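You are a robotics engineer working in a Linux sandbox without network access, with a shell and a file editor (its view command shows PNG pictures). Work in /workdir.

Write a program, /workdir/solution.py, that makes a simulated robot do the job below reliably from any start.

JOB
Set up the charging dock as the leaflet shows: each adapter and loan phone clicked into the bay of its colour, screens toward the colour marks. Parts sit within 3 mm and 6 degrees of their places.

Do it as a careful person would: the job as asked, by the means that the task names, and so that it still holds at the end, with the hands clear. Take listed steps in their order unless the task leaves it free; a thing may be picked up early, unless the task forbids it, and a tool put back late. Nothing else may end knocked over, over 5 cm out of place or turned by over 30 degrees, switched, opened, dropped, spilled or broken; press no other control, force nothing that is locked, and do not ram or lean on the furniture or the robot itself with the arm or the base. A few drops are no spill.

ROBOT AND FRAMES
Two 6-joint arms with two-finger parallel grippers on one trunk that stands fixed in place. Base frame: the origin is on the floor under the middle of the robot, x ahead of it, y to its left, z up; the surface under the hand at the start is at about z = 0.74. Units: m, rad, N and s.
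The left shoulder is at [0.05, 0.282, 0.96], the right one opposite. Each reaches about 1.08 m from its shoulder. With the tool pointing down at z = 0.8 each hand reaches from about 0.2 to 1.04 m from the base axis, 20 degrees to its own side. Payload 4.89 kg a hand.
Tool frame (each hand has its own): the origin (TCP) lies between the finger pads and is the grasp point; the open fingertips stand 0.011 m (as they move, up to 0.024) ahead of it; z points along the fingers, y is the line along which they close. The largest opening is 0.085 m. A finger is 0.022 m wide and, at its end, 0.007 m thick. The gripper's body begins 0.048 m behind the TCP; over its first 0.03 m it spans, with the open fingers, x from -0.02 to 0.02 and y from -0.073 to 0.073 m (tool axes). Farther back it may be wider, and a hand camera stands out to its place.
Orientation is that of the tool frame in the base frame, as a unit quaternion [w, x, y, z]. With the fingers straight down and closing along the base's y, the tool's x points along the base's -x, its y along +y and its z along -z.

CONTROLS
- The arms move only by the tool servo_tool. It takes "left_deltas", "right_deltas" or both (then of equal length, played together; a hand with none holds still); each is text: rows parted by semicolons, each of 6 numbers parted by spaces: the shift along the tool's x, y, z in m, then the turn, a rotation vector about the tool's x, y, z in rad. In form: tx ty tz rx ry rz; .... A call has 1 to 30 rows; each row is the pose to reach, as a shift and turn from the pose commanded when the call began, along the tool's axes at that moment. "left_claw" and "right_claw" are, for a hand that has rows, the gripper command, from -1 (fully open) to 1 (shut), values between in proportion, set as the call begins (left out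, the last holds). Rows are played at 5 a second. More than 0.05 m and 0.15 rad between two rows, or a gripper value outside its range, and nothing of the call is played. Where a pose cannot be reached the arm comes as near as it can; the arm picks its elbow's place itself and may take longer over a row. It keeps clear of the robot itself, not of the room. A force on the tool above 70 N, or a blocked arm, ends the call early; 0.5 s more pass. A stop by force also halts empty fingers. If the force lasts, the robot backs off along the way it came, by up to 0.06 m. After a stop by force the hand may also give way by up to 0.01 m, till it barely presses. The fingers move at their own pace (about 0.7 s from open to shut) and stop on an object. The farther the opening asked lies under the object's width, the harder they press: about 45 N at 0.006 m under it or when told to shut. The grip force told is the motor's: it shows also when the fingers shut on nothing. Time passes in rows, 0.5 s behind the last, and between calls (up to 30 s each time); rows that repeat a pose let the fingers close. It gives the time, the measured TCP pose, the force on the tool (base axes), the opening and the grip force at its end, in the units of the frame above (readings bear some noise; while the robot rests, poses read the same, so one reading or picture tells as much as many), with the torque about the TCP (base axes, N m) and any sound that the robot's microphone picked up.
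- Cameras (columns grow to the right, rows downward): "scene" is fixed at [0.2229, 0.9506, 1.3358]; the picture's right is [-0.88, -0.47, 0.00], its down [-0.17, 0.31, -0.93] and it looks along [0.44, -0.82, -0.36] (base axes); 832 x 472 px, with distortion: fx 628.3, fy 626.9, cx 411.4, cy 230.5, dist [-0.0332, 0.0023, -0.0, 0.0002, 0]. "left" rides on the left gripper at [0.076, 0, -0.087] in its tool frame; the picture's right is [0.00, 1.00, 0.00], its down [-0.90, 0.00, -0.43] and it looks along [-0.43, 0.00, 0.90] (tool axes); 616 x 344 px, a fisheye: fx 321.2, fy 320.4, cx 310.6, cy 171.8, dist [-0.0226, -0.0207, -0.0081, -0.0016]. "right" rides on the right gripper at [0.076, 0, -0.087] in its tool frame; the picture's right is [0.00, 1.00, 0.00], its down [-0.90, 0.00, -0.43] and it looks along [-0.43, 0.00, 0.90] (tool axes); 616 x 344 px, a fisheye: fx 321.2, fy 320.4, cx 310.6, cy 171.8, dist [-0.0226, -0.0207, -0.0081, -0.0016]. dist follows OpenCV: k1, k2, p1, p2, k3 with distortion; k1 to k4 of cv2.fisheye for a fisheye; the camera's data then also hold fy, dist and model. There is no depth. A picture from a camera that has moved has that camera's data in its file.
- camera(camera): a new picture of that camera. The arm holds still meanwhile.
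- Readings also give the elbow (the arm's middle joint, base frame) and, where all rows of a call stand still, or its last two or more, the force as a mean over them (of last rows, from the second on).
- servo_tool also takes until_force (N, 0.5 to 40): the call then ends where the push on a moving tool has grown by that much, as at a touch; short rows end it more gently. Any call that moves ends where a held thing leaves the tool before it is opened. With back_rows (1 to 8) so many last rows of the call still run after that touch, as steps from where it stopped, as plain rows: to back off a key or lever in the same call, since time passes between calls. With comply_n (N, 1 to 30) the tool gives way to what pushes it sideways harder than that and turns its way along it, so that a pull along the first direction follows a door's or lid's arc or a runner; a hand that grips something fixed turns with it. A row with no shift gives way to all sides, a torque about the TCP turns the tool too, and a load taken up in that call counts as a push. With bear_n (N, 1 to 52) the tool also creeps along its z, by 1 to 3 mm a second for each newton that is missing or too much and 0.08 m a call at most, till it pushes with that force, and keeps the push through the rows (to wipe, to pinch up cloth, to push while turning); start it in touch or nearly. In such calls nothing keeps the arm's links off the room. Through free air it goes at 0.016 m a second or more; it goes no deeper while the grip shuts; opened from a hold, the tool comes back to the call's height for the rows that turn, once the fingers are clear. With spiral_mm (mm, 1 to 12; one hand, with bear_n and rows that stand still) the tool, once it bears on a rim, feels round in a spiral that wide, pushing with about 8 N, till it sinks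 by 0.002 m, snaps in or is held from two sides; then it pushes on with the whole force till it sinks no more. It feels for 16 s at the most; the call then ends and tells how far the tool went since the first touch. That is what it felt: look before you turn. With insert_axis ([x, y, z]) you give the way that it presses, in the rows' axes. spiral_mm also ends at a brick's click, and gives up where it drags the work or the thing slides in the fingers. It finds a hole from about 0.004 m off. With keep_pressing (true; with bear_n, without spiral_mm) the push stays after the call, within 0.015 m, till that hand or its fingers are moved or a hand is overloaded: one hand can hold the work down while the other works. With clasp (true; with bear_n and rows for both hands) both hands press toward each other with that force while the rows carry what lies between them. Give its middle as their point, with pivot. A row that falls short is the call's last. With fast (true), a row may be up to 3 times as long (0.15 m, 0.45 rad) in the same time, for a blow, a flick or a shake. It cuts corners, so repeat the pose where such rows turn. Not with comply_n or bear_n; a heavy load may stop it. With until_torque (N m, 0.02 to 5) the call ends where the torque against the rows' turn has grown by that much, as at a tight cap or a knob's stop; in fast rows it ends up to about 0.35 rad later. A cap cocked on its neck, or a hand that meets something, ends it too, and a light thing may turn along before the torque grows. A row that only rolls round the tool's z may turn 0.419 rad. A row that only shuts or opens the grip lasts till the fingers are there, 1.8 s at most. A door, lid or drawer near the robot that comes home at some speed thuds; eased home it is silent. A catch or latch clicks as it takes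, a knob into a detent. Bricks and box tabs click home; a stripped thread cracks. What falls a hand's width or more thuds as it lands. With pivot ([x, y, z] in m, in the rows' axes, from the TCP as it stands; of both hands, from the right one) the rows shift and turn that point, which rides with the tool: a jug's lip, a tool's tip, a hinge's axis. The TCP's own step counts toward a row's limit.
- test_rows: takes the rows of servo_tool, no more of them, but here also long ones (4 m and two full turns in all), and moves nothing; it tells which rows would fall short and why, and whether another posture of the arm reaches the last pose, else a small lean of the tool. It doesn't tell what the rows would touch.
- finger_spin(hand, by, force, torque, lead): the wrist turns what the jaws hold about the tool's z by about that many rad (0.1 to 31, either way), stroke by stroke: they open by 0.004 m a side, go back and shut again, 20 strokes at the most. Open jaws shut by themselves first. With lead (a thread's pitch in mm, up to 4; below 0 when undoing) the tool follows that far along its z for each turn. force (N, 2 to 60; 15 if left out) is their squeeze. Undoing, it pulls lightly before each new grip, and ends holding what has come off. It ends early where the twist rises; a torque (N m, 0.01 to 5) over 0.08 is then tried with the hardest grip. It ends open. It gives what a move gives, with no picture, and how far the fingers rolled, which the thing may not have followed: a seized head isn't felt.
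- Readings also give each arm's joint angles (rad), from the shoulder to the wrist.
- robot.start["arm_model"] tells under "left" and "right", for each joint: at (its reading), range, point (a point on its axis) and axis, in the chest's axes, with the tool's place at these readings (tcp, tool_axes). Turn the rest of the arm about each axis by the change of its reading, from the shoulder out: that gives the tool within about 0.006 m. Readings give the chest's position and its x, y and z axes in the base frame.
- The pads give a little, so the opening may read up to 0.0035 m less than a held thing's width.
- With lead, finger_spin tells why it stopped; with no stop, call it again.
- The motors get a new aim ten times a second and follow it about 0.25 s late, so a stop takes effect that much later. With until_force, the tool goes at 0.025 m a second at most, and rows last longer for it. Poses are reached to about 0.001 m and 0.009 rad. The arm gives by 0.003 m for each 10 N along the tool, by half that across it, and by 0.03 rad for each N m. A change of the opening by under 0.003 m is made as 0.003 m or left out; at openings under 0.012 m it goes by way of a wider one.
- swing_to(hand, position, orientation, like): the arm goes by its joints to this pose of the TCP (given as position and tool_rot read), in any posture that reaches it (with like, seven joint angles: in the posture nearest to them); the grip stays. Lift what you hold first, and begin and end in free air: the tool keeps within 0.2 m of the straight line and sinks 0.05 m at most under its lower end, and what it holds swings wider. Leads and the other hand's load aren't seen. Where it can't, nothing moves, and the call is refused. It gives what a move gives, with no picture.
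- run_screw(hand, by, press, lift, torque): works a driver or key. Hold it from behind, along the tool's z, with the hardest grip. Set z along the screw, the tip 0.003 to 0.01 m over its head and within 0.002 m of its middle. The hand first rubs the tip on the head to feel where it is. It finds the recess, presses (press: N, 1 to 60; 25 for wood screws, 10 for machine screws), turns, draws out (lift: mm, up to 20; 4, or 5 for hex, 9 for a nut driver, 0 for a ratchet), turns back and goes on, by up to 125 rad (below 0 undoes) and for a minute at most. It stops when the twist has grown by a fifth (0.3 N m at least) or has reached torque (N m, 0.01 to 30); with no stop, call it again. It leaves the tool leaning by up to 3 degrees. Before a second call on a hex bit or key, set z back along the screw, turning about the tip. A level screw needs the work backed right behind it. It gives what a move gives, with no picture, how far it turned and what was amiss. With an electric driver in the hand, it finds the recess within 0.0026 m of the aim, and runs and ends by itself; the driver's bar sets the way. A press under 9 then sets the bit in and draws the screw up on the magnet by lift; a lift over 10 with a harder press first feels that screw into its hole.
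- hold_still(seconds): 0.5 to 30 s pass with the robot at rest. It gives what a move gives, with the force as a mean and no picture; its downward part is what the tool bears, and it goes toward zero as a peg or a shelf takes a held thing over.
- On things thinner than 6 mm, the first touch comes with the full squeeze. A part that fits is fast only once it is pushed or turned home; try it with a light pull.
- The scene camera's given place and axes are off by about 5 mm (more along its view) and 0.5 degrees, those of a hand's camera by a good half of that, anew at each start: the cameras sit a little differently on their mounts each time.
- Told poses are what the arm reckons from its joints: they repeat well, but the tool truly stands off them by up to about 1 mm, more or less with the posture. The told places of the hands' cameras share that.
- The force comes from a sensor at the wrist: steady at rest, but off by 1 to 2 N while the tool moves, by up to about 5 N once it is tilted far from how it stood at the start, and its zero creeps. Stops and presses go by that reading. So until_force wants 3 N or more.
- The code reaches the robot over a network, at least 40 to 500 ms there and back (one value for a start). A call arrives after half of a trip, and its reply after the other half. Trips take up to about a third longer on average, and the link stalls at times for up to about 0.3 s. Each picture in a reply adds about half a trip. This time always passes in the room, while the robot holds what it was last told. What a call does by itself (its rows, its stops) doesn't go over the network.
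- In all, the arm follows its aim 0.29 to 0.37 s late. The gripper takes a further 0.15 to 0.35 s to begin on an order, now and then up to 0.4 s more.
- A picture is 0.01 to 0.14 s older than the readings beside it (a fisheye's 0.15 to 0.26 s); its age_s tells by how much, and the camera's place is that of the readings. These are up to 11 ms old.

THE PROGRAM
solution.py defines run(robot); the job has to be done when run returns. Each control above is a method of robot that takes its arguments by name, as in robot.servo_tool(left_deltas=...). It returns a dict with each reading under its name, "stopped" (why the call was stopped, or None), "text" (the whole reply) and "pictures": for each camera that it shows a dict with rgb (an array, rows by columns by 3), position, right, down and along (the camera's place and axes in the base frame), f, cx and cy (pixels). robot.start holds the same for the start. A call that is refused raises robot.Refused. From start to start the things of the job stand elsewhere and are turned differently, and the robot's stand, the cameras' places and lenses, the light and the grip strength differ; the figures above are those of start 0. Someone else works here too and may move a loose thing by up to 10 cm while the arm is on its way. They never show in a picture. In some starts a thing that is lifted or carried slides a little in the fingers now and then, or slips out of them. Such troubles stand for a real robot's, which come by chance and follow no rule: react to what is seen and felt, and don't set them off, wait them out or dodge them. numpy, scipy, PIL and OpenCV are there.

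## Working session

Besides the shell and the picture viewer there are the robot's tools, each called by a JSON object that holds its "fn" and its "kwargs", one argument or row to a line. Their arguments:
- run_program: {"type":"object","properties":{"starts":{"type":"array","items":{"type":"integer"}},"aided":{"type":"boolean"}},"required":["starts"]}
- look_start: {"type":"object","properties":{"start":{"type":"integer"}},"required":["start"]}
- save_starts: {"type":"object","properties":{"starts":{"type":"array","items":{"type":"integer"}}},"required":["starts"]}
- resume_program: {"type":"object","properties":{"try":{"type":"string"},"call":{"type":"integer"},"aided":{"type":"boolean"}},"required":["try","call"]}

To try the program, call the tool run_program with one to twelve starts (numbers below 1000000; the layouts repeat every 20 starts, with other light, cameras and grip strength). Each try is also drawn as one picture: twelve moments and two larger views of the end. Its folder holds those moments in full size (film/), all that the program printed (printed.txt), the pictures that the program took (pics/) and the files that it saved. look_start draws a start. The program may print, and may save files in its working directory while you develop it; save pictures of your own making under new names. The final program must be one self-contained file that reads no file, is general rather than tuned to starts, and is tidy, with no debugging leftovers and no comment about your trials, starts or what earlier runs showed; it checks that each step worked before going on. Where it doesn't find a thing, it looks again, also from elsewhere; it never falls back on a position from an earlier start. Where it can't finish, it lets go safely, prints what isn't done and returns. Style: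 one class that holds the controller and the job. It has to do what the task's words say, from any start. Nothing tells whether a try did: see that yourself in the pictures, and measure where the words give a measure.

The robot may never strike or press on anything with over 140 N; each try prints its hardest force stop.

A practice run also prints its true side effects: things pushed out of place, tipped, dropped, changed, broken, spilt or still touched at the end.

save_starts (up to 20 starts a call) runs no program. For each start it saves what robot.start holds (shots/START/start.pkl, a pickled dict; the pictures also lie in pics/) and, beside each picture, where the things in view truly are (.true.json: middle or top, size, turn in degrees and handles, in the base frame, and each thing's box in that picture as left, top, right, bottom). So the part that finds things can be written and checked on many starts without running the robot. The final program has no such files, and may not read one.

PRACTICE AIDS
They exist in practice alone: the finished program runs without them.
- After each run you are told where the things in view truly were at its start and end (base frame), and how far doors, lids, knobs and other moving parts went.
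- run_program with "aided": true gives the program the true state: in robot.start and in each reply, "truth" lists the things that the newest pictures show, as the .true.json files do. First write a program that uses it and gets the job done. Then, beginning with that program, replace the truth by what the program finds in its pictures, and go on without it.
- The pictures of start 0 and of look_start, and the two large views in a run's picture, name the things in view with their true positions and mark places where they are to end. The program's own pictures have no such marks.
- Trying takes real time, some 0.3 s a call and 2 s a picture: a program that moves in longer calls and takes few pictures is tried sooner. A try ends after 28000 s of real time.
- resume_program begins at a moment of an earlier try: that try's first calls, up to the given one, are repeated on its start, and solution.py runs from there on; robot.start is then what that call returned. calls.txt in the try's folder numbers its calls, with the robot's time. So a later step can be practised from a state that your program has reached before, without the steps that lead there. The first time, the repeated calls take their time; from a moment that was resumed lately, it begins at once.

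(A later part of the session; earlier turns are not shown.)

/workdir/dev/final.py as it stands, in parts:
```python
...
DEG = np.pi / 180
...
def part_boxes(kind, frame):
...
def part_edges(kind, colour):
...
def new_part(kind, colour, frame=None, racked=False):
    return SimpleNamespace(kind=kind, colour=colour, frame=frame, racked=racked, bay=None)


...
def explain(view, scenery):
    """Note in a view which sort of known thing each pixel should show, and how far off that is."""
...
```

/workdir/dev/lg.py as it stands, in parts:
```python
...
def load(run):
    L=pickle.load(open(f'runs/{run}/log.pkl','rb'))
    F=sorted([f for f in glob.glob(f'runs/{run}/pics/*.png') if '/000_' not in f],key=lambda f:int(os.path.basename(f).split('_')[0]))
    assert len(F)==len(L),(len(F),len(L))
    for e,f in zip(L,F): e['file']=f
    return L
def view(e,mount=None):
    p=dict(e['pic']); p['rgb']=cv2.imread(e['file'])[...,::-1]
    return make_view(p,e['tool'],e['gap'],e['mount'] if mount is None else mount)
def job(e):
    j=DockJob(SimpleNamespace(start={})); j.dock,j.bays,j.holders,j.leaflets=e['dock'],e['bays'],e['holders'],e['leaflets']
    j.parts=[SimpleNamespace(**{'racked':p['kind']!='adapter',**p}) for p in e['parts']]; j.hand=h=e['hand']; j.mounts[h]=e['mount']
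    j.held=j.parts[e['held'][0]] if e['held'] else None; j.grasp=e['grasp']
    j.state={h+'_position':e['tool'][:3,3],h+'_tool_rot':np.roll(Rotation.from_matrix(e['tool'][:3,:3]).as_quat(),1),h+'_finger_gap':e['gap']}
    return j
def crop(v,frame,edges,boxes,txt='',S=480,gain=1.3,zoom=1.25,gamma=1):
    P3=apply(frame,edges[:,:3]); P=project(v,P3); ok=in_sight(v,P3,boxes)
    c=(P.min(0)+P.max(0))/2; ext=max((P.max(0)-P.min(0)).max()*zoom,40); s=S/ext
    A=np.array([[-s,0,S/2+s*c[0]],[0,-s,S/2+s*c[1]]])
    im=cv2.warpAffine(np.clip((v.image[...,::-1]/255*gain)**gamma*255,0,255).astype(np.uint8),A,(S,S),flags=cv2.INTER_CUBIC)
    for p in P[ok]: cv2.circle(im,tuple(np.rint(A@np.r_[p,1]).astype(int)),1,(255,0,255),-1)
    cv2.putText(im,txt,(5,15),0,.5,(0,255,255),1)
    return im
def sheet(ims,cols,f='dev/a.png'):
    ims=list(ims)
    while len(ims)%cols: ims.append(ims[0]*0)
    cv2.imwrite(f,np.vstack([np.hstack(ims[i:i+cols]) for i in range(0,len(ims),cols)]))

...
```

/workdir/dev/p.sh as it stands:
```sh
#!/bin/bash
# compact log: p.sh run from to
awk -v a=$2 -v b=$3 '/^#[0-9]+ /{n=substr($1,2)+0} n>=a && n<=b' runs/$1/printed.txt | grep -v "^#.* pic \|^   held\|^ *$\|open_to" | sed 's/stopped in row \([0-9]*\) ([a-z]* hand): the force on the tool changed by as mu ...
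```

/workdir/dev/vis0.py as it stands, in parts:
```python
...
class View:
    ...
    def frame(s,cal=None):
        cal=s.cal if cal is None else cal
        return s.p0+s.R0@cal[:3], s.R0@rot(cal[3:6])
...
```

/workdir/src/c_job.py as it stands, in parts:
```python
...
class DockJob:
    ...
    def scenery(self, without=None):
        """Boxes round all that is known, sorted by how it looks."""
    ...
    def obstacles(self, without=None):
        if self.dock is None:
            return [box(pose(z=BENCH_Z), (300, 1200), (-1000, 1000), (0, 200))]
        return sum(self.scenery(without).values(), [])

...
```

{"fn": "run_program", "kwargs": {
  "starts": [1,3,6,10,11,13],
  "aided": true
}}

```text
start 1: the program ran to its end; ended at 1285 s after 782 calls; force stops 0; side effects: none; picture: runs/016_start1/film.png
truly, at the start (base frame, m): back rest middle [0.73, -0.159, 0.79], turned -107.0 degrees; back rest middle [0.776, -0.173, 0.79], turned -107.0 degrees; back rest middle [0.822, -0.187, 0.79], turned -107.0 degrees; back rest middle [0.868, -0.2, 0.79], turned -107.0 degrees; charging adapter middle [0.638, -0.187, 0.752], turned -149.0 degrees; loan phone middle [0.741, 0.396, 0.814], turned -112.0 degrees; charging adapter middle [0.636, 0.084, 0.752], turned -107.0 degrees; loan phone middle [0.83, 0.36, 0.814], turned -112.0 degrees; charging adapter middle [0.635, -0.006, 0.752], turned 173.0 degrees; loan phone middle [0.697, 0.414, 0.814], turned -112.0 degrees; charging adapter middle [0.759, 0.133, 0.752], turned -7.0 degrees; loan phone middle [0.786, 0.378, 0.814], turned -112.0 degrees; black plug middle [0.461, -0.386, 0.746], turned 0.0 degrees; red plug middle [0.606, -0.374, 0.746], turned 0.0 degrees; power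 supply middle [0.715, -0.405, 0.795], turned -90.0 degrees; yellow plug middle [0.561, -0.484, 0.746], turned 0.0 degrees
truly, at the end (base frame, m): back rest middle [0.825, 0.232, 0.792], turned -90.0 degrees; back rest middle [0.825, 0.144, 0.792], turned -90.0 degrees; back rest middle [0.825, 0.056, 0.792], turned -90.0 degrees; back rest middle [0.824, -0.032, 0.792], turned -90.0 degrees; charging adapter middle [0.815, 0.232, 0.766], turned 90.0 degrees; loan phone middle [0.76, 0.35, 0.781], turned -14.0 degrees; charging adapter middle [0.815, 0.144, 0.766], turned 91.0 degrees; loan phone middle [0.816, 0.144, 0.834], turned -90.0 degrees; charging adapter middle [0.815, 0.056, 0.766], turned -90.0 degrees; loan phone middle [0.816, 0.056, 0.834], turned -90.0 degrees; charging adapter middle [0.815, -0.032, 0.766], turned 90.0 degrees; loan phone middle [0.815, -0.032, 0.834], turned -90.0 degrees; black plug middle [0.461, -0.386, 0.746], turned 0.0 degrees; white plug middle [0.516, -0.518, 0.744], turned 0.0 degrees; yellow plug middle [0.561, -0.484, 0.746], turned 0.0 degrees; red plug middle [0.606, -0.374, 0.746], turned 0.0 degrees
                                                                                                                                                                                                                                                                                                                                                                                                                                                                                                                                                                                                                                                                                                                                                                                                                                                                                                                                                                                                                                                                                                                                                                                                                                                                      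                                                                                                                                                                                                                                                                                                                                                                                                                                                                                                                                                                                                                                                                                                                                                                                                                                                                                                                                                                                                                                                                                                                                                                                                                                                                             
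END 1285.5 wall 1006 cpu 106 {'phone': ['red']}

start 3: the program ran to its end; ended at 2549 s after 1256 calls; force stops 0; side effects: none; picture: runs/016_start3/film.png
truly, at the start (base frame, m): back rest middle [0.671, -0.339, 0.79], turned -109.0 degrees; back rest middle [0.716, -0.355, 0.79], turned -109.0 degrees; back rest middle [0.761, -0.37, 0.79], turned -109.0 degrees; back rest middle [0.807, -0.386, 0.79], turned -109.0 degrees; charging adapter middle [0.586, -0.217, 0.752], turned -72.0 degrees; loan phone middle [0.64, 0.205, 0.814], turned -80.0 degrees; charging adapter middle [0.527, 0.105, 0.752], turned -108.0 degrees; loan phone middle [0.734, 0.222, 0.814], turned -80.0 degrees; charging adapter middle [0.647, 0.0, 0.752], turned -112.0 degrees; loan phone middle [0.592, 0.196, 0.814], turned -80.0 degrees; charging adapter middle [0.614, 0.318, 0.752], turned -144.0 degrees; loan phone middle [0.687, 0.214, 0.814], turned -80.0 degrees; phone holder middle [0.663, 0.209, 0.757], turned -80.0 degrees; power supply middle [0.615, -0.555, 0.795], turned -90.0 degrees; red plug middle [0.506, -0.524, 0.746], turned 0.0 degrees; back rest holder middle [0.742, -0.364, 0.757], turned -109.0 degrees
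truly, at the end (base frame, m): back rest middle [0.725, 0.082, 0.792], turned -90.0 degrees; back rest middle [0.769, -0.008, 0.765], turned 91.0 degrees; back rest middle [0.725, -0.006, 0.792], turned -90.0 degrees; back rest middle [0.725, -0.094, 0.792], turned -90.0 degrees; charging adapter middle [0.715, 0.082, 0.766], turned 90.0 degrees; loan phone middle [0.715, 0.082, 0.834], turned -89.0 degrees; charging adapter middle [0.715, -0.006, 0.766], turned 90.0 degrees; loan phone middle [0.715, -0.006, 0.834], turned -90.0 degrees; charging adapter middle [0.715, -0.094, 0.766], turned -91.0 degrees; loan phone middle [0.715, -0.094, 0.834], turned -90.0 degrees; charging adapter middle [0.715, -0.182, 0.766], turned -90.0 degrees; loan phone middle [0.687, 0.214, 0.814], turned -80.0 degrees; thumb nut middle [0.39, 0.446, 0.747], turned -90.0 degrees; rubber buffer middle [0.46, 0.446, 0.745], turned -90.0 degrees; thumb nut middle [0.39, 0.504, 0.747], turned -90.0 degrees; rubber buffer middle [0.46, 0.504, 0.745], turned -90.0 degrees
                                                                                                                                                                                                                                                                                                                                                                                                                                                                                                                                                                                                                                                                                                                                                                                                                                                                                                                                                                                                                                                                                                                                                                                                                                                                                                                                                                                     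                                                                                                                                                                                                                                                                                                                                                                                                                                                                                                                                                                                                                                                                                                                                                                                                                                                                                                                                                                                                                                                                                                                                    
END 2548.4 wall 1970 cpu 320 {'back rest': ['white'], 'phone': ['white']}

start 6: the program ran to its end; ended at 2063 s after 963 calls; force stops 0; side effects: none; picture: runs/016_start6/film.png
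truly, at the start (base frame, m): back rest middle [0.79, -0.193, 0.79], turned -92.0 degrees; back rest middle [0.838, -0.195, 0.79], turned -92.0 degrees; back rest middle [0.886, -0.196, 0.79], turned -92.0 degrees; back rest middle [0.934, -0.198, 0.79], turned -92.0 degrees; charging adapter middle [0.807, 0.099, 0.752], turned -165.0 degrees; loan phone middle [0.762, 0.39, 0.814], turned -80.0 degrees; charging adapter middle [0.793, 0.157, 0.752], turned -167.0 degrees; loan phone middle [0.857, 0.406, 0.814], turned -80.0 degrees; charging adapter middle [0.815, -0.009, 0.752], turned 102.0 degrees; loan phone middle [0.715, 0.382, 0.814], turned -80.0 degrees; charging adapter middle [0.859, -0.123, 0.752], turned -104.0 degrees; loan phone middle [0.81, 0.398, 0.814], turned -80.0 degrees; white plug middle [0.566, -0.518, 0.744], turned 0.0 degrees; black plug middle [0.511, -0.386, 0.746], turned 0.0 degrees; yellow plug middle [0.611, -0.484, 0.746], turned 0.0 degrees
truly, at the end (base frame, m): back rest middle [0.77, 0.105, 0.745], turned -55.0 degrees; back rest middle [0.875, 0.232, 0.792], turned -90.0 degrees; back rest middle [0.875, 0.144, 0.792], turned -90.0 degrees; back rest middle [0.875, 0.056, 0.792], turned -90.0 degrees; charging adapter middle [0.865, 0.232, 0.766], turned -90.0 degrees; loan phone middle [0.865, 0.232, 0.834], turned -90.0 degrees; charging adapter middle [0.865, 0.144, 0.766], turned 90.0 degrees; loan phone middle [0.866, 0.144, 0.834], turned -90.0 degrees; charging adapter middle [0.865, 0.056, 0.766], turned -90.0 degrees; loan phone middle [0.865, 0.056, 0.834], turned -90.0 degrees; charging adapter middle [0.865, -0.032, 0.766], turned 90.0 degrees; loan phone middle [0.81, 0.398, 0.814], turned -80.0 degrees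; black plug middle [0.511, -0.386, 0.746], turned 0.0 degrees; white plug middle [0.566, -0.518, 0.744], turned 0.0 degrees; yellow plug middle [0.611, -0.484, 0.746], turned 0.0 degrees; red plug middle [0.656, -0.374, 0.746], turned 0.0 degrees
                                                                                                                                                                                                                                                                                                                                                                                                                                                                                                                                                                                                                                                                                                                                                                                                                                                                                                                                                                                                                                                                                                                                                                                                                                                                                                                                                                                                                                                                                                                                                                                                                                                                                                                                                                                                                                                                                                                                                                                                                                                                                                                                                                                                                                        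                                                                                                                                                                                                                                                                                 
END 2062.7 wall 1558 cpu 308 {'back rest': ['white'], 'phone': ['white']}

start 10: the program ran to its end; ended at 1267 s after 794 calls; force stops 0; side effects: none; picture: runs/016_start10/film.png
truly, at the start (base frame, m): back rest middle [0.679, -0.368, 0.79], turned -100.0 degrees; back rest middle [0.726, -0.376, 0.79], turned -100.0 degrees; back rest middle [0.773, -0.384, 0.79], turned -100.0 degrees; back rest middle [0.821, -0.392, 0.79], turned -100.0 degrees; charging adapter middle [0.755, -0.072, 0.752], turned -80.0 degrees; loan phone middle [0.737, 0.22, 0.814], turned -93.0 degrees; charging adapter middle [0.642, -0.149, 0.752], turned -12.0 degrees; loan phone middle [0.833, 0.214, 0.814], turned -93.0 degrees; charging adapter middle [0.754, -0.017, 0.752], turned -147.0 degrees; loan phone middle [0.689, 0.222, 0.814], turned -93.0 degrees; charging adapter middle [0.721, -0.215, 0.752], turned 102.0 degrees; loan phone middle [0.785, 0.217, 0.814], turned -93.0 degrees; phone holder middle [0.761, 0.218, 0.757], turned -93.0 degrees; back rest holder middle [0.753, -0.38, 0.757], turned -100.0 degrees; red plug middle [0.606, -0.574, 0.746], turned 0.0 degrees; power supply middle [0.715, -0.605, 0.795], turned -90.0 degrees
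truly, at the end (base frame, m): back rest middle [0.825, 0.032, 0.792], turned -90.0 degrees; back rest middle [0.824, -0.056, 0.792], turned -90.0 degrees; back rest middle [0.823, -0.144, 0.792], turned -90.0 degrees; back rest middle [0.824, -0.232, 0.792], turned -90.0 degrees; charging adapter middle [0.815, 0.032, 0.766], turned -90.0 degrees; loan phone middle [0.815, 0.032, 0.834], turned -90.0 degrees; charging adapter middle [0.815, -0.056, 0.766], turned 90.0 degrees; loan phone middle [0.815, -0.056, 0.834], turned -90.0 degrees; charging adapter middle [0.815, -0.144, 0.766], turned 90.0 degrees; loan phone middle [0.714, 0.237, 0.781], turned 91.0 degrees; charging adapter middle [0.815, -0.232, 0.766], turned 90.0 degrees; loan phone middle [0.815, -0.232, 0.834], turned -90.0 degrees; thumb nut middle [0.49, 0.396, 0.747], turned -90.0 degrees; thumb nut middle [0.49, 0.454, 0.747], turned -90.0 degrees; rubber buffer middle [0.56, 0.396, 0.745], turned -90.0 degrees; thumb nut middle [0.49, 0.512, 0.747], turned -90.0 degrees
                                                                                                                                                                                                                                                                                                                                                                                                                                                                                                                                                                                                                                                                                                                                                                                                                                                                                                                                                                                                                                                                                                                                                                                                                                                                                                                                                                                          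                                                                                                                                                                                                                                                                                                                                                                                                                                                                                                                                                                                                                                                                                                                                                                                                                                                                                                                                                                                                                                                                                                                                                        
END 1266.8 wall 984 cpu 104 {'phone': ['green']}

start 11: the program ran to its end; ended at 1835 s after 873 calls; force stops 0; side effects: none; picture: runs/016_start11/film.png
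truly, at the start (base frame, m): back rest middle [0.708, -0.373, 0.79], turned -102.0 degrees; back rest middle [0.755, -0.383, 0.79], turned -102.0 degrees; back rest middle [0.802, -0.393, 0.79], turned -102.0 degrees; back rest middle [0.848, -0.404, 0.79], turned -102.0 degrees; charging adapter middle [0.695, -0.284, 0.752], turned -123.0 degrees; loan phone middle [0.771, 0.137, 0.814], turned -53.0 degrees; charging adapter middle [0.964, 0.258, 0.752], turned -126.0 degrees; loan phone middle [0.848, 0.195, 0.814], turned -53.0 degrees; charging adapter middle [0.783, -0.044, 0.752], turned -14.0 degrees; loan phone middle [0.733, 0.108, 0.814], turned -53.0 degrees; charging adapter middle [0.714, 0.278, 0.752], turned 54.0 degrees; loan phone middle [0.81, 0.166, 0.814], turned -53.0 degrees; thumb nut middle [0.54, 0.396, 0.747], turned -90.0 degrees; back rest holder middle [0.781, -0.389, 0.757], turned -102.0 degrees; rubber buffer middle [0.61, 0.396, 0.745], turned -90.0 degrees; thumb nut middle [0.54, 0.454, 0.747], turned -90.0 degrees
truly, at the end (base frame, m): back rest middle [0.875, 0.032, 0.792], turned -90.0 degrees; back rest middle [0.875, -0.144, 0.792], turned -90.0 degrees; back rest middle [0.876, -0.056, 0.792], turned -90.0 degrees; back rest middle [0.875, -0.232, 0.792], turned -90.0 degrees; charging adapter middle [0.865, 0.032, 0.766], turned 90.0 degrees; loan phone middle [0.865, 0.032, 0.834], turned -90.0 degrees; charging adapter middle [0.865, -0.056, 0.766], turned -90.0 degrees; loan phone middle [0.871, -0.056, 0.833], turned -90.0 degrees; charging adapter middle [0.865, -0.144, 0.766], turned 90.0 degrees; loan phone middle [0.865, -0.144, 0.834], turned -89.0 degrees; charging adapter middle [0.865, -0.232, 0.766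], turned 90.0 degrees; loan phone middle [0.865, -0.232, 0.834], turned -90.0 degrees; thumb nut middle [0.54, 0.396, 0.747], turned -90.0 degrees; thumb nut middle [0.54, 0.454, 0.747], turned -90.0 degrees; thumb nut middle [0.54, 0.512, 0.747], turned -90.0 degrees; rubber buffer middle [0.61, 0.396, 0.745], turned -90.0 degrees
                                                                                                                                                                                                                                                                                                                                                                                                                                                                                                                                                                                                                                                                                                                                                                                                                                                                                                                                                                                                                                                                                                                                                                                                                                                                                                                                                                                                                                                                                                                                                                                                                                                                                                                                                                                                                                                                                                                                                                                                                                                                                                                                                 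                                                                                                                                                                                                                                                                                                                                                                                                                  
END 1835.2 wall 1271 cpu 126 {}

start 13: the program ran to its end; ended at 2064 s after 1084 calls; force stops 0; side effects: none; picture: runs/016_start13/film.png
truly, at the start (base frame, m): back rest middle [0.645, -0.16, 0.79], turned -116.0 degrees; back rest middle [0.688, -0.182, 0.79], turned -116.0 degrees; back rest middle [0.731, -0.203, 0.79], turned -116.0 degrees; back rest middle [0.774, -0.224, 0.79], turned -116.0 degrees; charging adapter middle [0.594, 0.018, 0.752], turned 77.0 degrees; loan phone middle [0.689, 0.369, 0.814], turned -91.0 degrees; charging adapter middle [0.564, 0.269, 0.752], turned 111.0 degrees; loan phone middle [0.785, 0.369, 0.814], turned -91.0 degrees; charging adapter middle [0.679, -0.049, 0.752], turned -175.0 degrees; loan phone middle [0.641, 0.37, 0.814], turned -91.0 degrees; charging adapter middle [0.756, 0.288, 0.752], turned -170.0 degrees; loan phone middle [0.737, 0.369, 0.814], turned -91.0 degrees; phone holder middle [0.713, 0.369, 0.757], turned -91.0 degrees; power supply middle [0.665, -0.455, 0.795], turned -90.0 degrees; back rest holder middle [0.712, -0.194, 0.757], turned -116.0 degrees; rubber buffer middle [0.51, 0.546, 0.745], turned -90.0 degrees
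truly, at the end (base frame, m): back rest middle [0.774, 0.182, 0.792], turned -90.0 degrees; back rest middle [0.774, 0.094, 0.792], turned -90.0 degrees; back rest middle [0.775, 0.006, 0.792], turned -90.0 degrees; back rest middle [0.775, -0.082, 0.792], turned -90.0 degrees; charging adapter middle [0.765, 0.182, 0.766], turned -90.0 degrees; loan phone middle [0.765, 0.182, 0.834], turned -90.0 degrees; charging adapter middle [0.742, 0.084, 0.759], turned 112.0 degrees; loan phone middle [0.785, 0.369, 0.814], turned -91.0 degrees; charging adapter middle [0.765, 0.006, 0.766], turned -90.0 degrees; loan phone middle [0.765, 0.006, 0.834], turned -90.0 degrees; charging adapter middle [0.765, -0.082, 0.766], turned 90.0 degrees; loan phone middle [0.765, -0.082, 0.834], turned -90.0 degrees; black plug middle [0.411, -0.436, 0.746], turned 0.0 degrees; red plug middle [0.556, -0.424, 0.746], turned 0.0 degrees; thumb nut middle [0.44, 0.546, 0.747], turned -90.0 degrees; yellow plug middle [0.511, -0.534, 0.746], turned 0.0 degrees
                                                                                                                                                                                                                                                                                                                                                                                                                                                                                                                                                                                                                                                                                                                                                                                                                                                                                                                                                                                                                                                                                                                                                                                                                                                                                                                                                                                              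                                                                                                                                                                                                                                                                                                                                                                                                                                                                                                                                                                                                                                                                                                                                                                                                                                                                                                                                                                                                                                                                                                                           
END 2064.4 wall 1642 cpu 251 {'adapter': ['yellow'], 'phone': ['yellow']}
```

```bash
cd /workdir; cat > dev/s.sh <<'P'
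#!/bin/bash
# summary of a batch: s.sh 014 [width] [lines]
for d in runs/$1*; do echo "-- $d"; awk '/^#[0-9]+ /{n=$1} /== PLAN/{seen=1} /NONE/{if(++none>4)next} /NOPLAN|no further/{if(++np>2)next} /STRAY/{if(np>=2 && $0~last)next; last=$2" "$3} /DROP/{np=0;none=0} /Setback|Stopped|Trace|Error|VIA|NOPLAN|CHANGED|DROP|NONE|area [0-9][0-9]? / && !/slipped out/{print n, $0; next} /STRAY/ && seen{print n,$0} /left the tool/{print n,"REAL SLIP"}' $d/printed.txt | sed 's/  */ /g; s/Setback: //; s/\[ /[/g; s/ \]/]/g; s/\. / /g; s/\.\]/]/g; s/views //; s/== //' | cut -c1-${2:-170} | head -${3:-40}; done
P
dev/s.sh 016 170 30
```

```text
-- runs/016_start1
#73 DROP green adapter [-37.17 -74.72 33.88]
#102 STRAY green adapter 3 spot [-38 -28 -9] q 0.69 ([0.752, 0.069, 0.745], -145.0, 90) x [0 -0 -1] z [0.57 -0.82 0] TRUE [-0.1 0.3 -0.1] 90/90
#102 PLAN yellow adapter right w 26 gap 38 area 75 cost 2.83 tilts 30 30 0.1s
#161 PLAN green adapter left w 26 gap 38 area 46 cost 7.33 tilts 45 45 VIA [-68 -35 -9 107 34 -107] 4.3s
#180 PLAN green adapter left w 26 gap 38 area 41 cost 7.69 tilts 60 30 VIA [-75 -40 -14 -0 0 0] 1.3s
#210 DROP green adapter [-10.58 -44.14 34.21]
#240 STRAY green adapter 3 spot [10 -44 15] q 0.36 ([0.794, 0.055, 0.766], -90.0, 0) x [-0.96 -0.01 -0.27] z [0.2 -0.68 -0.7] TRUE [-0.2 4.3 -6.2] 0/134
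#240 PLAN white adapter left w 10 gap 22 area 134 cost 3.66 tilts 0 0 VIA [-75 0 -14 -0 0 0] 2.3s
#285 PLAN green adapter left w 10 gap 22 area 290 cost 4.54 tilts 23 30 VIA [-68 5 -1 -49 -94 94] 6.5s
#302 CHANGED
#327 STRAY green adapter 3 spot [-90 0 -1] q 0.92 ([0.699, 0.101, 0.752], -159.0, 0) x [0.35 -0.94 0] z [-0 0 1] TRUE [-0.5 0.1 -0.1] 0/0
#365 DROP back rest [-19.13 -96.24 36]
#399 STRAY back rest 6 spot [-74 -100 -9] q 0.78 ([0.72, 0.002, 0.745], -83.0, 90) x [-0 -0 1] z [-0.99 -0.12 -0] TRUE [-0.3 0.2 0.5] 90/90
#399 PLAN back rest left w 48 gap 60 area 50 cost 5.68 tilts 30 60 VIA [38 44 -0 0 0 180] 1.3s
#602 DROP red phone [-43.65 155.95 156.19]
#638 STRAY red phone 6 spot [-30 220 7] q 0.75 ([0.76, 0.35, 0.781], -14.0, 90) x [0.96 -0.24 -0.17] z [0.24 0.97 0] TRUE [-0.1 0.3 -1] 90/90
#638 NOPLAN red phone 0.1s
#663 NOPLAN red phone 0.1s
-- runs/016_start10
#106 the white adapter is out of reach in its bay.
#133 STRAY white adapter 3 spot [26 -136 15] q 0.79 ([0.815, -0.232, 0.77], 90.0, 0) x [1 -0.01 0.05] z [-0.05 -0 1] TRUE [-0.8 -0.4 -1.3] 0/3
#133 PLAN green adapter right w 10 gap 22 area 134 cost 3.79 tilts 0 0 VIA [-75 -40 -14 -0 0 0] 2.6s
#144 DROP green adapter [-53.98 4.39 31.54]
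#173 STRAY green adapter 3 spot [-54 -4 -1] q 0.64 ([0.733, -0.102, 0.752], 130.0, 0) x [-0.75 -0.66 -0] z [-0 0 1] TRUE [-0.5 -0.4 0] 0/0
#184 DROP green adapter [-28.81 -18.7 32.1]
#213 STRAY green adapter 3 spot [-90 -32 -1] q 0.67 ([0.701, -0.13, 0.753], 37.0, 90) x [-0.36 0.93 -0] z [0.93 0.36 -0] TRUE [-0.5 -1 0] 90/90
#248 PLAN green adapter right w 10 gap 22 area 179 cost 6.03 tilts 30 60 VIA [-75 0 -14 -0 0 90] 1.1s
#355 DROP back rest [-60.12 -79.35 54.13]
#390 STRAY back rest 6 spot [-118 -56 -9] q 0.71 ([0.667, -0.16, 0.745], -36.0, 90) x [0 -0 1] z [0.59 0.81 0] TRUE [-0.4 -0.4 0.6] 90/90
#390 PLAN back rest right w 48 gap 60 area 50 cost 5.34 tilts 30 60 VIA [38 -44 0 0 0 180] 1.6s
#448 the back rest did not find its way in.
#488 STRAY back rest 6 spot [-118 -56 -9] q 0.78 ([0.667, -0.16, 0.745], -35.0, 90) x [0 -0 1] z [-0.58 -0.81 0] TRUE [-0.5 -0.2 0.6] 90/90
#488 PLAN back rest right w 48 gap 60 area 50 cost 5.49 tilts 30 60 VIA [38 -44 0 0 0 180] 1.6s
#587 DROP green phone [-93.55 268.93 122.45]
#620 STRAY green phone 6 spot [-74 312 40] q 0.61 ([0.714, 0.237, 0.781], 85.0, 90) x [1 -0.06 -0.01] z [0.06 1 0.01] TRUE [0.1 -1 0.9] 90/89
#620 NOPLAN green phone 0.1s
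#645 NOPLAN green phone 0.1s
-- runs/016_start11
#72 PLAN red adapter right w 26 gap 38 area 75 cost 2.28 tilts 30 30 0.3s
#83 DROP red adapter [-0.43 24.73 32.71]
#112 STRAY red adapter 3 spot [10 12 7] q 0.41 ([0.848, -0.083, 0.766], -126.0, 0) x [-0.81 0.58 0] z [-0 -0.01 1] TRUE [0.3 0.5 -0.5] 0/1
#112 PLAN white adapter left w 26 gap 38 area 113 cost 0.48 tilts 0 0 VIA [-75 0 -14 -0 -0 0] 2.0s
#127 REAL SLIP
#153 STRAY white adapter 3 spot [-102 8 -1] q 0.82 ([0.736, -0.09, 0.752], -87.0, 0) x [-1 -0.05 0] z [0 0 1] TRUE [0.6 0.6 -0.1] 0/0
#164 DROP white adapter [-25.44 -58.51 33.07]
#193 STRAY white adapter 3 spot [-74 -40 7] q 0.49 ([0.767, -0.138, 0.753], -30.0, 90) x [-0.63 0.77 0] z [0.77 0.63 0] TRUE [0.4 0.5 -0] 90/90
#220 PLAN red adapter right w 10 gap 22 area 134 cost 3.79 tilts 1 0 VIA [-75 40 -14 -0 -0 0] 1.6s
#267 PLAN yellow adapter left w 26 gap 38 area 75 cost 2.30 tilts 30 30 0.1s
#296 PLAN white adapter right w 10 gap 22 area 179 cost 6.81 tilts 30 60 VIA [-75 0 -14 0 -0 -180] 1.4s
#378 REAL SLIP
#413 STRAY back rest 6 spot [-94 56 -9] q 0.81 ([0.745, -0.046, 0.745], -87.0, 90) x [0 -0 1] z [1 0.06 -0] TRUE [1.1 -0.3 0.8] 90/90
#413 PLAN back rest right w 48 gap 60 area 59 cost 4.11 tilts 0 0 VIA [-69 22 -7 27 -87 27] 3.5s
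#434 PLAN back rest right w 48 gap 60 area 50 cost 5.63 tilts 30 60 VIA [38 44 0 0 0 180] 1.3s
#437 the back rest is not where it was.
#471 STRAY back rest 6 spot [-82 84 -9] q 0.72 ([0.758, -0.015, 0.745], 125.0, 90) x [0 0 1] z [-0.82 -0.57 0] TRUE [0.4 0.6 0.7] 90/90
#471 PLAN back rest right w 48 gap 60 area 50 cost 5.90 tilts 30 60 VIA [38 44 0 0 0 180] 1.2s
#509 there is no free way for the right hand.
#550 STRAY back rest 6 spot [-54 48 -9] q 0.72 ([0.787, -0.054, 0.752], -91.0, 79) x [0.19 0 -0.98] z [0.98 -0.02 0.19] TRUE [0.2 0.4 0.8] 79/79
#586 DROP back rest [2.18 -233.97 36.43]
#622 STRAY back rest 6 spot [22 -228 -9] q 0.81 ([0.862, -0.324, 0.745], 180.0, 90) x [-0 -0 -1] z [-0.01 -1 0] TRUE [0.6 0.6 0.6] 90/90
#622 PLAN back rest right w 48 gap 60 area 50 cost 5.16 tilts 19 60 1.1s
#688 PLAN back rest right w 48 gap 60 area 9 cost 8.50 tilts 30 60 1.0s
#802 DROP yellow phone [-25.29 119.18 221.3]
#837 STRAY yellow phone 6 spot [-50 212 27] q 0.81 ([0.787, 0.117, 0.778], 60.0, 90) x [-0.01 -0.02 -1] z [-0.87 0.49 0.01] TRUE [0.9 0.2 -0.2] 90/90
#837 PLAN yellow phone left w 58 gap 70 area 70 cost 5.75 tilts 30 60 1.3s
-- runs/016_start13
#80 DROP yellow adapter [-39.89 127.11 38.84]
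#109 STRAY yellow adapter 3 spot [-34 108 -9] q 0.71 ([0.703, 0.159, 0.745], 79.0, 90) x [0.06 -0.03 1] z [-0.98 0.19 0.07] TRUE [-0.4 0.9 -0.8] 90/86
#162 REAL SLIP
#164 PLAN yellow adapter left w 26 gap 38 area 22 cost 6.85 tilts 41 45 VIA [-75 0 -14 -0 0 0] 1.1s
#197 DROP yellow adapter [7.02 33.54 33.25]
#226 STRAY yellow adapter 3 spot [10 32 15] q 0.31 ([0.742, 0.084, 0.759], 112.0, 90) NONE
#232 STRAY yellow adapter 3 spot [7 34 42] q 0.46 ([0.742, 0.084, 0.759], 112.0, 90) NONE
#238 STRAY yellow adapter 3 spot [6 -12 40] q 0.26 ([0.765, 0.006, 0.766], -90.0, 0) NONE
#244 STRAY yellow adapter 3 spot [-10 72 40] q 0.18 ([0.742, 0.084, 0.759], 112.0, 90) NONE
#270 REAL SLIP
#272 no further adapter is to be seen within reach.
#299 STRAY yellow adapter 3 spot [10 32 15] q 0.39 ([0.742, 0.084, 0.759], 112.0, 90) x [-0.18 -0.06 -0.98] z [0.91 0.38 -0.19] TRUE [-6.2 -1 -1.3] 90/101
#299 PLAN yellow adapter left w 26 gap 38 area 103 cost 4.00 tilts 4 15 VIA [-68 5 -9 107 34 -107] 3.7s
#302 the yellow adapter is not where it was.
#353 no further adapter is to be seen within reach.
#643 DROP back rest [-48.4 -101.3 52.77]
#673 STRAY yellow adapter 3 spot [10 32 15] q 0.41 ([0.742, 0.084, 0.759], 112.0, 90) NONE
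#681 STRAY yellow adapter 3 spot [5 34 7] q 0.35 ([0.742, 0.084, 0.759], 112.0, 90) NONE
#687 STRAY yellow adapter 3 spot [-94 -84 -9] q 0.13 ([0.765, 0.006, 0.766], -90.0, 0) NONE
#693 STRAY yellow adapter 3 spot [-46 -68 -9] q 0.15 ([0.765, 0.006, 0.766], -90.0, 0) NONE
#705 STRAY back rest 6 spot [-86 -84 -9] q 0.55 ([0.657, -0.032, 0.745], -85.0, 90) x [-0 -0 1] z [-1 -0.08 -0] TRUE [-1.2 1.1 0.7] 90/90
#705 PLAN back rest right w 48 gap 60 area 50 cost 5.75 tilts 30 60 VIA [38 -44 0 -0 0 180] 1.3s
#826 DROP red phone [-23.12 200.05 89.59]
#858 STRAY yellow adapter 3 spot [10 32 15] q 0.31 ([0.742, 0.084, 0.759], 112.0, 90) NONE
#868 STRAY yellow adapter 3 spot [5 34 7] q 0.35 ([0.742, 0.084, 0.759], 112.0, 90) x [-0.26 -0.05 -0.97] z [-0.9 -0.35 0.26] TRUE [-0.3 0.7 -7.3] 90/75
#880 STRAY red phone 6 spot [-94 196 -9] q 0.09 ([0.625, 0.248, 0.744], -91.0, 90) x [0 0 1] z [-1 0.03 0] TRUE [-0.3 0.7 0.6] 90/90
#880 PLAN red phone left w 58 gap 70 area 69 cost 7.01 tilts 60 30 1.2s
#887 the red phone is not where it was.
#921 STRAY red phone 6 spot [-86 196 -9] q 0.87 ([0.625, 0.248, 0.744], -91.0, 90) x [0 0 1] z [1 -0.03 -0] TRUE [-0.3 0.7 0.5] 90/90
#921 PLAN red phone left w 58 gap 70 area 70 cost 5.44 tilts 30 60 VIA [25 -132 17 -0 0 180] 1.0s
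-- runs/016_start3
#136 DROP white adapter [12.54 206.93 159.45]
#168 STRAY white adapter 3 spot [22 176 15] q 0.52 ([0.711, 0.128, 0.766], -120.0, 0) x [0.87 -0.5 -0] z [-0.01 -0.02 1] TRUE [-0.5 -0.9 0.1] 0/1
#179 DROP green adapter [15.62 -23.78 33.14]
#208 STRAY green adapter 3 spot [-66 -72 -9] q 0.67 ([0.626, -0.121, 0.745], -99.0, 90) x [0 -0 -1] z [0.99 -0.15 0] TRUE [-0 -1.2 -0] 90/90
#208 PLAN green adapter right w 26 gap 38 area 26 cost 6.74 tilts 30 60 VIA [-75 0 -14 -0 0 0] 1.6s
#256 PLAN white adapter left w 10 gap 22 area 134 cost 3.82 tilts 1 0 VIA [-75 0 -14 -0 0 0] 2.7s
#338 DROP back rest [-20.78 -73.61 49.95]
#374 STRAY back rest 6 spot [-66 -24 -9] q 0.77 ([0.624, -0.074, 0.745], 2.0, 90) x [0 -0 1] z [-0.03 1 0] TRUE [-0.3 -1.3 0.6] 90/90
#374 PLAN back rest right w 48 gap 60 area 50 cost 5.55 tilts 30 60 VIA [38 44 0 0 0 180] 1.4s
#457 the back rest is not where it was.
#492 STRAY back rest 6 spot [86 44 -9] q 0.29 ([0.769, -0.008, 0.765], 91.0, 100) NONE
#505 STRAY back rest 6 spot [37 44 38] q 0.27 ([0.769, -0.008, 0.765], 91.0, 100) NONE
#518 STRAY back rest 6 spot [54 28 27] q 0.29 ([0.769, -0.008, 0.765], 91.0, 100) NONE
#538 STRAY back rest 6 spot [6 312 15] q 0.23 ([0.724, 0.082, 0.792], -90.0, 1) NONE
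#592 no further back rest is to be seen within reach.
#668 no further back rest is to be seen within reach.
#1098 DROP red phone [-31.55 216.95 55.37]
#1133 STRAY back rest 6 spot [-46 60 -9] q 0.25 ([0.724, -0.006, 0.792], -90.0, 2) NONE
#1147 STRAY back rest 6 spot [37 44 38] q 0.31 ([0.724, -0.006, 0.792], -90.0, 2) NONE
#1163 STRAY back rest 6 spot [-42 112 -9] q 0.31 ([0.724, 0.082, 0.792], -90.0, 1) NONE
#1176 STRAY back rest 6 spot [-50 76 40] q 0.36 ([0.724, -0.006, 0.792], -90.0, 2) NONE
#1188 STRAY red phone 6 spot [-46 64 -9] q 0.79 ([0.649, 0.04, 0.753], 170.0, 92) x [0.21 -0 -0.98] z [-0.17 -0.98 -0.04] TRUE [0 -0.4 0.9] 92/92
#1188 PLAN red phone left w 58 gap 70 area 70 cost 6.05 tilts 34 60 1.5s
-- runs/016_start6
#75 DROP yellow adapter [-9.07 50.01 32.65]
#104 STRAY yellow adapter 3 spot [-110 104 -9] q 0.66 ([0.728, 0.207, 0.745], -121.0, 90) x [0 -0 -1] z [-0.85 0.53 -0] TRUE [-0.9 2.3 -0] 90/90
#104 PLAN yellow adapter left w 26 gap 38 area 41 cost 7.57 tilts 60 30 VIA [-75 40 -14 -0 0 0] 1.2s
#135 DROP yellow adapter [-30.12 39.62 32.51]
#164 STRAY yellow adapter 3 spot [14 44 15] q 0.38 ([0.852, 0.142, 0.766], 89.0, 0) x [1 -0.02 -0] z [0 -0.03 1] TRUE [-0.6 1.6 -0.2] 0/2
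#164 PLAN red adapter left w 10 gap 22 area 134 cost 3.74 tilts 0 0 VIA [-75 -0 -14 -0 0 0] 2.0s
#193 REAL SLIP
#220 STRAY red adapter 3 spot [-30 32 -1] q 0.79 ([0.808, 0.134, 0.752], -84.0, 0) x [-1 -0.09 -0] z [-0 -0 1] TRUE [-0.7 2 0] 0/0
#239 the red adapter is out of reach in its bay.
#266 STRAY red adapter 3 spot [26 132 15] q 0.74 ([0.865, 0.232, 0.77], -90.0, 0) x [0.98 -0 -0.22] z [0.22 0.02 0.98] TRUE [0.1 2.3 -0.2] 0/13
#266 PLAN green adapter left w 26 gap 38 area 25 cost 6.35 tilts 15 15 VIA [-75 -0 -14 -0 0 0] 2.3s
#313 PLAN white adapter right w 10 gap 22 area 187 cost 3.78 tilts 0 0 VIA [-75 -0 -14 -0 0 0] 1.9s
#425 DROP back rest [-13.61 -199.57 38.24]
#463 STRAY back rest 6 spot [-30 -200 -9] q 0.78 ([0.811, -0.102, 0.748], 33.0, 90) x [-0.19 -0.12 0.97] z [-0.54 0.84 -0.01] TRUE [-0.2 1.1 0.3] 90/90
#463 PLAN back rest left w 48 gap 60 area 9 cost 8.26 tilts 33 60 VIA [38 44 0 0 -0 180] 1.4s
#524 the back rest is not where it was.
#560 STRAY back rest 6 spot [82 132 -9] q 0.24 ([0.897, 0.232, 0.763], 91.0, 114) NONE
#572 STRAY back rest 6 spot [37 132 38] q 0.18 ([0.897, 0.232, 0.763], 91.0, 114) x [0.41 -0 0.91] z [0.91 0.01 -0.41] TRUE [-0.9 2.6 -0.2] 114/114
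#572 PLAN back rest left w 48 gap 60 area 81 cost 4.61 tilts 9 15 VIA [-69 22 -7 27 -87 28] 2.0s
#592 PLAN back rest left w 48 gap 60 area 50 cost 5.57 tilts 30 60 VIA [38 44 0 0 -0 180] 1.3s
#603 REAL SLIP
#636 STRAY back rest 6 spot [-74 4 -9] q 0.82 ([0.77, 0.105, 0.745], -55.0, 90) x [-0 0 1] z [-0.82 -0.57 0] TRUE [-0.8 1.4 0.6] 90/90
#720 NOPLAN back rest 20.6s
#720 no further back rest is to be seen within reach.
#891 DROP yellow phone [-13.5 301.94 189.76]
#931 STRAY yellow phone 6 spot [82 320 -9] q 0.59 ([0.941, 0.399, 0.744], 39.0, 90) x [-0 0 -1] z [-0.62 0.78 0] TRUE [-0.6 2.5 -0.4] 90/90
#931 PLAN yellow phone left w 58 gap 70 area 70 cost 5.02 tilts 30 60 0.7s
```

```bash
cd /workdir && dev/p.sh 016_start3 438 458; echo; dev/p.sh 016_start6 505 525; echo; dev/p.sh 016_start13 158 163
```

```text
#438 pick r  [0.7274, -0.0057, 0.8677] [0.4, -0.5, -0.3] 0.0596   
#439 pick r {'uf': 5} [0.7283, -0.0046, 0.8331] [0.5, -0.3, 0.1] 0.0596   
#440 pick r {'right_claw': 1.0} [0.7283, -0.0048, 0.8334] [0.6, -0.6, -0.1] 0.048   
#441 pick r {'uf': 15} [0.7281, -0.005, 0.8779] [0.3, -0.3, -0.6] 0.048   TRUE [-5.9 -0.1  0.8] 172/1
   see_held back rest [  8.1   0.  -12.1   0.   -8.2  -0.2] [0.18 0.31]
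#443 travel r  [0.7189, -0.0092, 0.9183] [0.9, -1.3, -0.7] 0.048   TRUE [-2.9 -0.9 13.1] 172/9
#444 travel r  [0.6442, -0.0117, 0.8695] [0.2, -0.6, -0.3] 0.048   TRUE [ 3.8  1.3 12.7] 165/5
#445 travel r  [0.6227, -0.0144, 0.8571] [-0.1, -1.1, -0.7] 0.048   TRUE [ 4.5 -0.3 12.9] 163/0
   see_held back rest [-11.2  -0.1   0.1  -0.    9.1  -0.1] [0.31 0.35]
#447 travel r  [0.7188, -0.0097, 0.9181] [0.5, -0.6, -0.5] 0.048   TRUE [ 8.4 -0.2 14.1] 172/0
#448 travel r  [0.7286, -0.0051, 0.8786] [0.1, -0.8, -0.5] 0.048   TRUE [ 7.6  0.2 14.6] 172/0
   see_held back rest [-2.6  0.  -8.8  0.   2.  -0.1] [0.35 0.45]
   see_dock [-0.1  0.1  0.1  0.  -0.  -0. ] 1.00
#450 insert r {'uf': 6} [0.7274, -0.0047, 0.8666] [0.6, -0.5, -0.8] 0.048   TRUE [ 8.  -0.2 23.5] 174/0
   see_held back rest [-0.1 -0.  -0.   0.   0.  -0. ] [0.37 0.49]
   see_dock [ 0.1  0.2  0.3  0.  -0.   0. ] 1.00
#452 insert r {'uf': 6} [0.729, -0.0048, 0.8622] [0.5, -0.4, -1.0] 0.048   TRUE [ 8.4 -0.  23.9] 174/0
#453 insert r {'uf': 8} [0.7282, -0.0048, 0.8393] [0.4, -0.3, -0.6] 0.048   TRUE [ 8.2 -0.  23.8] 174/0
#455 release r  [0.7278, -0.0049, 0.8848] [0.7, -0.9, -0.6] 0.0568   
#456 travel r  [0.7253, -0.0048, 0.8744] [0.6, -0.7, 0.0] 0.0568   
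   LOSE back rest is not where it was q 0.28 TRUE [ 45.   -2.8 -27. ] 100/1
Setback: the back rest is not where it was.

#505 travel l  [0.8785, 0.1415, 0.8794] [-0.3, -0.8, 0.5] 0.06   
#506 pick l  [0.8783, 0.1417, 0.8693] [-0.2, -0.3, 0.3] 0.06   
#507 pick l {'uf': 5} [0.8788, 0.1417, 0.8346] [-0.1, -0.6, 0.3] 0.06   
#508 pick l {'left_claw': 1.0} [0.8788, 0.1418, 0.8349] [-0.2, -0.6, 0.6] 0.0481   
#509 pick l {'uf': 15} [0.879, 0.1417, 0.8792] [-0.2, -0.8, -0.4] 0.0481   TRUE [-2.1  1.2  0.6] 178/1
   see_held back rest [-10.2  -0.3   2.   -0.   10.   -0.2] [0.25 0.41]
#511 travel l  [0.8032, 0.1902, 0.8502] [-0.1, -0.5, -0.2] 0.0481   TRUE [ 4.8 -2.7 -0.9] 175/6
#512 travel l  [0.7681, 0.2036, 0.8436] [0.4, -0.7, -0.5] 0.0481   TRUE [ 6.4  0.9 -1.1] 172/0
   see_held back rest [ 9.7  0.1  3.5  0.  -9.7 -0.1] [0.3  0.45]
#514 travel l  [0.867, 0.2298, 0.9043] [0.0, -1.1, -0.3] 0.0481   TRUE [ 2.   1.3 -3.2] 178/0
#515 travel l  [0.8772, 0.2294, 0.8613] [-0.1, -0.2, -0.1] 0.0481   TRUE [ 2.1  0.7 -3.2] 178/0
   see_held back rest [-9.6  0.3 -2.2 -0.  10.  -0. ] [0.28 0.43]
   see_dock [-0.2  0.4  0.3  0.  -0.  -0. ] 1.00
#517 insert l {'uf': 6} [0.8753, 0.2299, 0.8437] [0.0, -0.7, -0.4] 0.0481   TRUE [ 5.4  1.3 -0.9] 172/1
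   see_held back rest [ 0.2  0.1  0.  -0.  -0.   0. ] [0.34 0.44]
   see_dock [-0.1  0.4  0.6  0.  -0.   0.1] 1.00
#519 insert l {'uf': 6} [0.8743, 0.2296, 0.8394] [0.1, -0.6, -0.5] 0.0481   TRUE [ 5.   1.1 -0.6] 172/0
#520 insert l {'uf': 8} [0.8764, 0.23, 0.8236] [2.9, 0.0, 1.2] 0.0481 STOP16TRUE [ 5.5  0.7 -0.8] 170/1
#522 release l  [0.8746, 0.2297, 0.8685] [0.0, -0.4, -0.7] 0.0568   
#523 travel l  [0.8768, 0.2296, 0.8738] [0.0, -0.3, -0.4] 0.0568   
   LOSE back rest is not where it was q 0.16 TRUE [ 22.1   2.5 -29. ] 114/1
Setback: the back rest is not where it was.

#159 finish l  [0.7667, 0.0047, 0.8115] [0.1, -0.5, 0.3] 0.0147   
#160 finish l {'uf': 6} [0.7665, 0.005, 0.8] [0.0, -0.6, 1.3] 0.0147 STOP7  
#161 press l {'bear_n': 28} [0.7668, 0.0046, 0.7949] [-7.3, 3.2, 27.6] 0.016  ['heard: snap'] 
#162 finish l  [0.7661, 0.005, 0.8197] [-0.1, -0.2, -0.2] 0.0147 stopped in row 4 (left hand): the held thing left the tool; the commanded p  
#163 travel l  [0.6233, 0.089, 1.052] [-0.5, -0.8, -0.1] 0.0147   
```

```bash
cd /workdir && cat >> dev/lg.py <<'P'

def stray_case(run,n):
    L=load(run); i=[i for i,e in enumerate(L) if e['n']==n][0]; e=L[i]; k,kind,colour,spot,frame=e['stray']
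    j=job(e); V=[view(x) for x in L[i-k+1:i+1]]
    for v in V: explain(v,j.scenery())
    return j,V,new_part(kind,colour,frame),spot,L[i-k+1:i+1]
P
cat > dev/t16.py <<'P'
from lg import *
ims=[]
for run,n in (('016_start10',390),('016_start3',374),('016_start6',463),('016_start13',880)):
    j,V,p,spot,es=stray_case(run,n)
    for v in V[1:2]+V[3:]:
        w=v.frame[:3,3]-spot
        ims.append(crop(v,p.frame,part_edges(p.kind,p.colour),j.obstacles()+part_boxes(p.kind,p.frame),'%s el %.0f'%(run,np.arcsin(w[2]/norm(w))/DEG),S=380,gain=1.1,zoom=1.15)[50:-50] if 1 else 0)
        print(run,'%.0f'%(np.arcsin(w[2]/norm(w))/DEG),end=' | ')
sheet(ims,4)
P
python dev/t16.py
```

```text
016_start10 78 | 016_start10 22 | 016_start10 21 | 016_start10 22 | 016_start3 78 | 016_start3 22 | 016_start3 23 | 016_start3 22 | 016_start6 78 | 016_start6 22 | 016_start6 22 | 016_start6 22 | 016_start13 78 | 016_start13 22 | 016_start13 39 | 016_start13 22 | 
```

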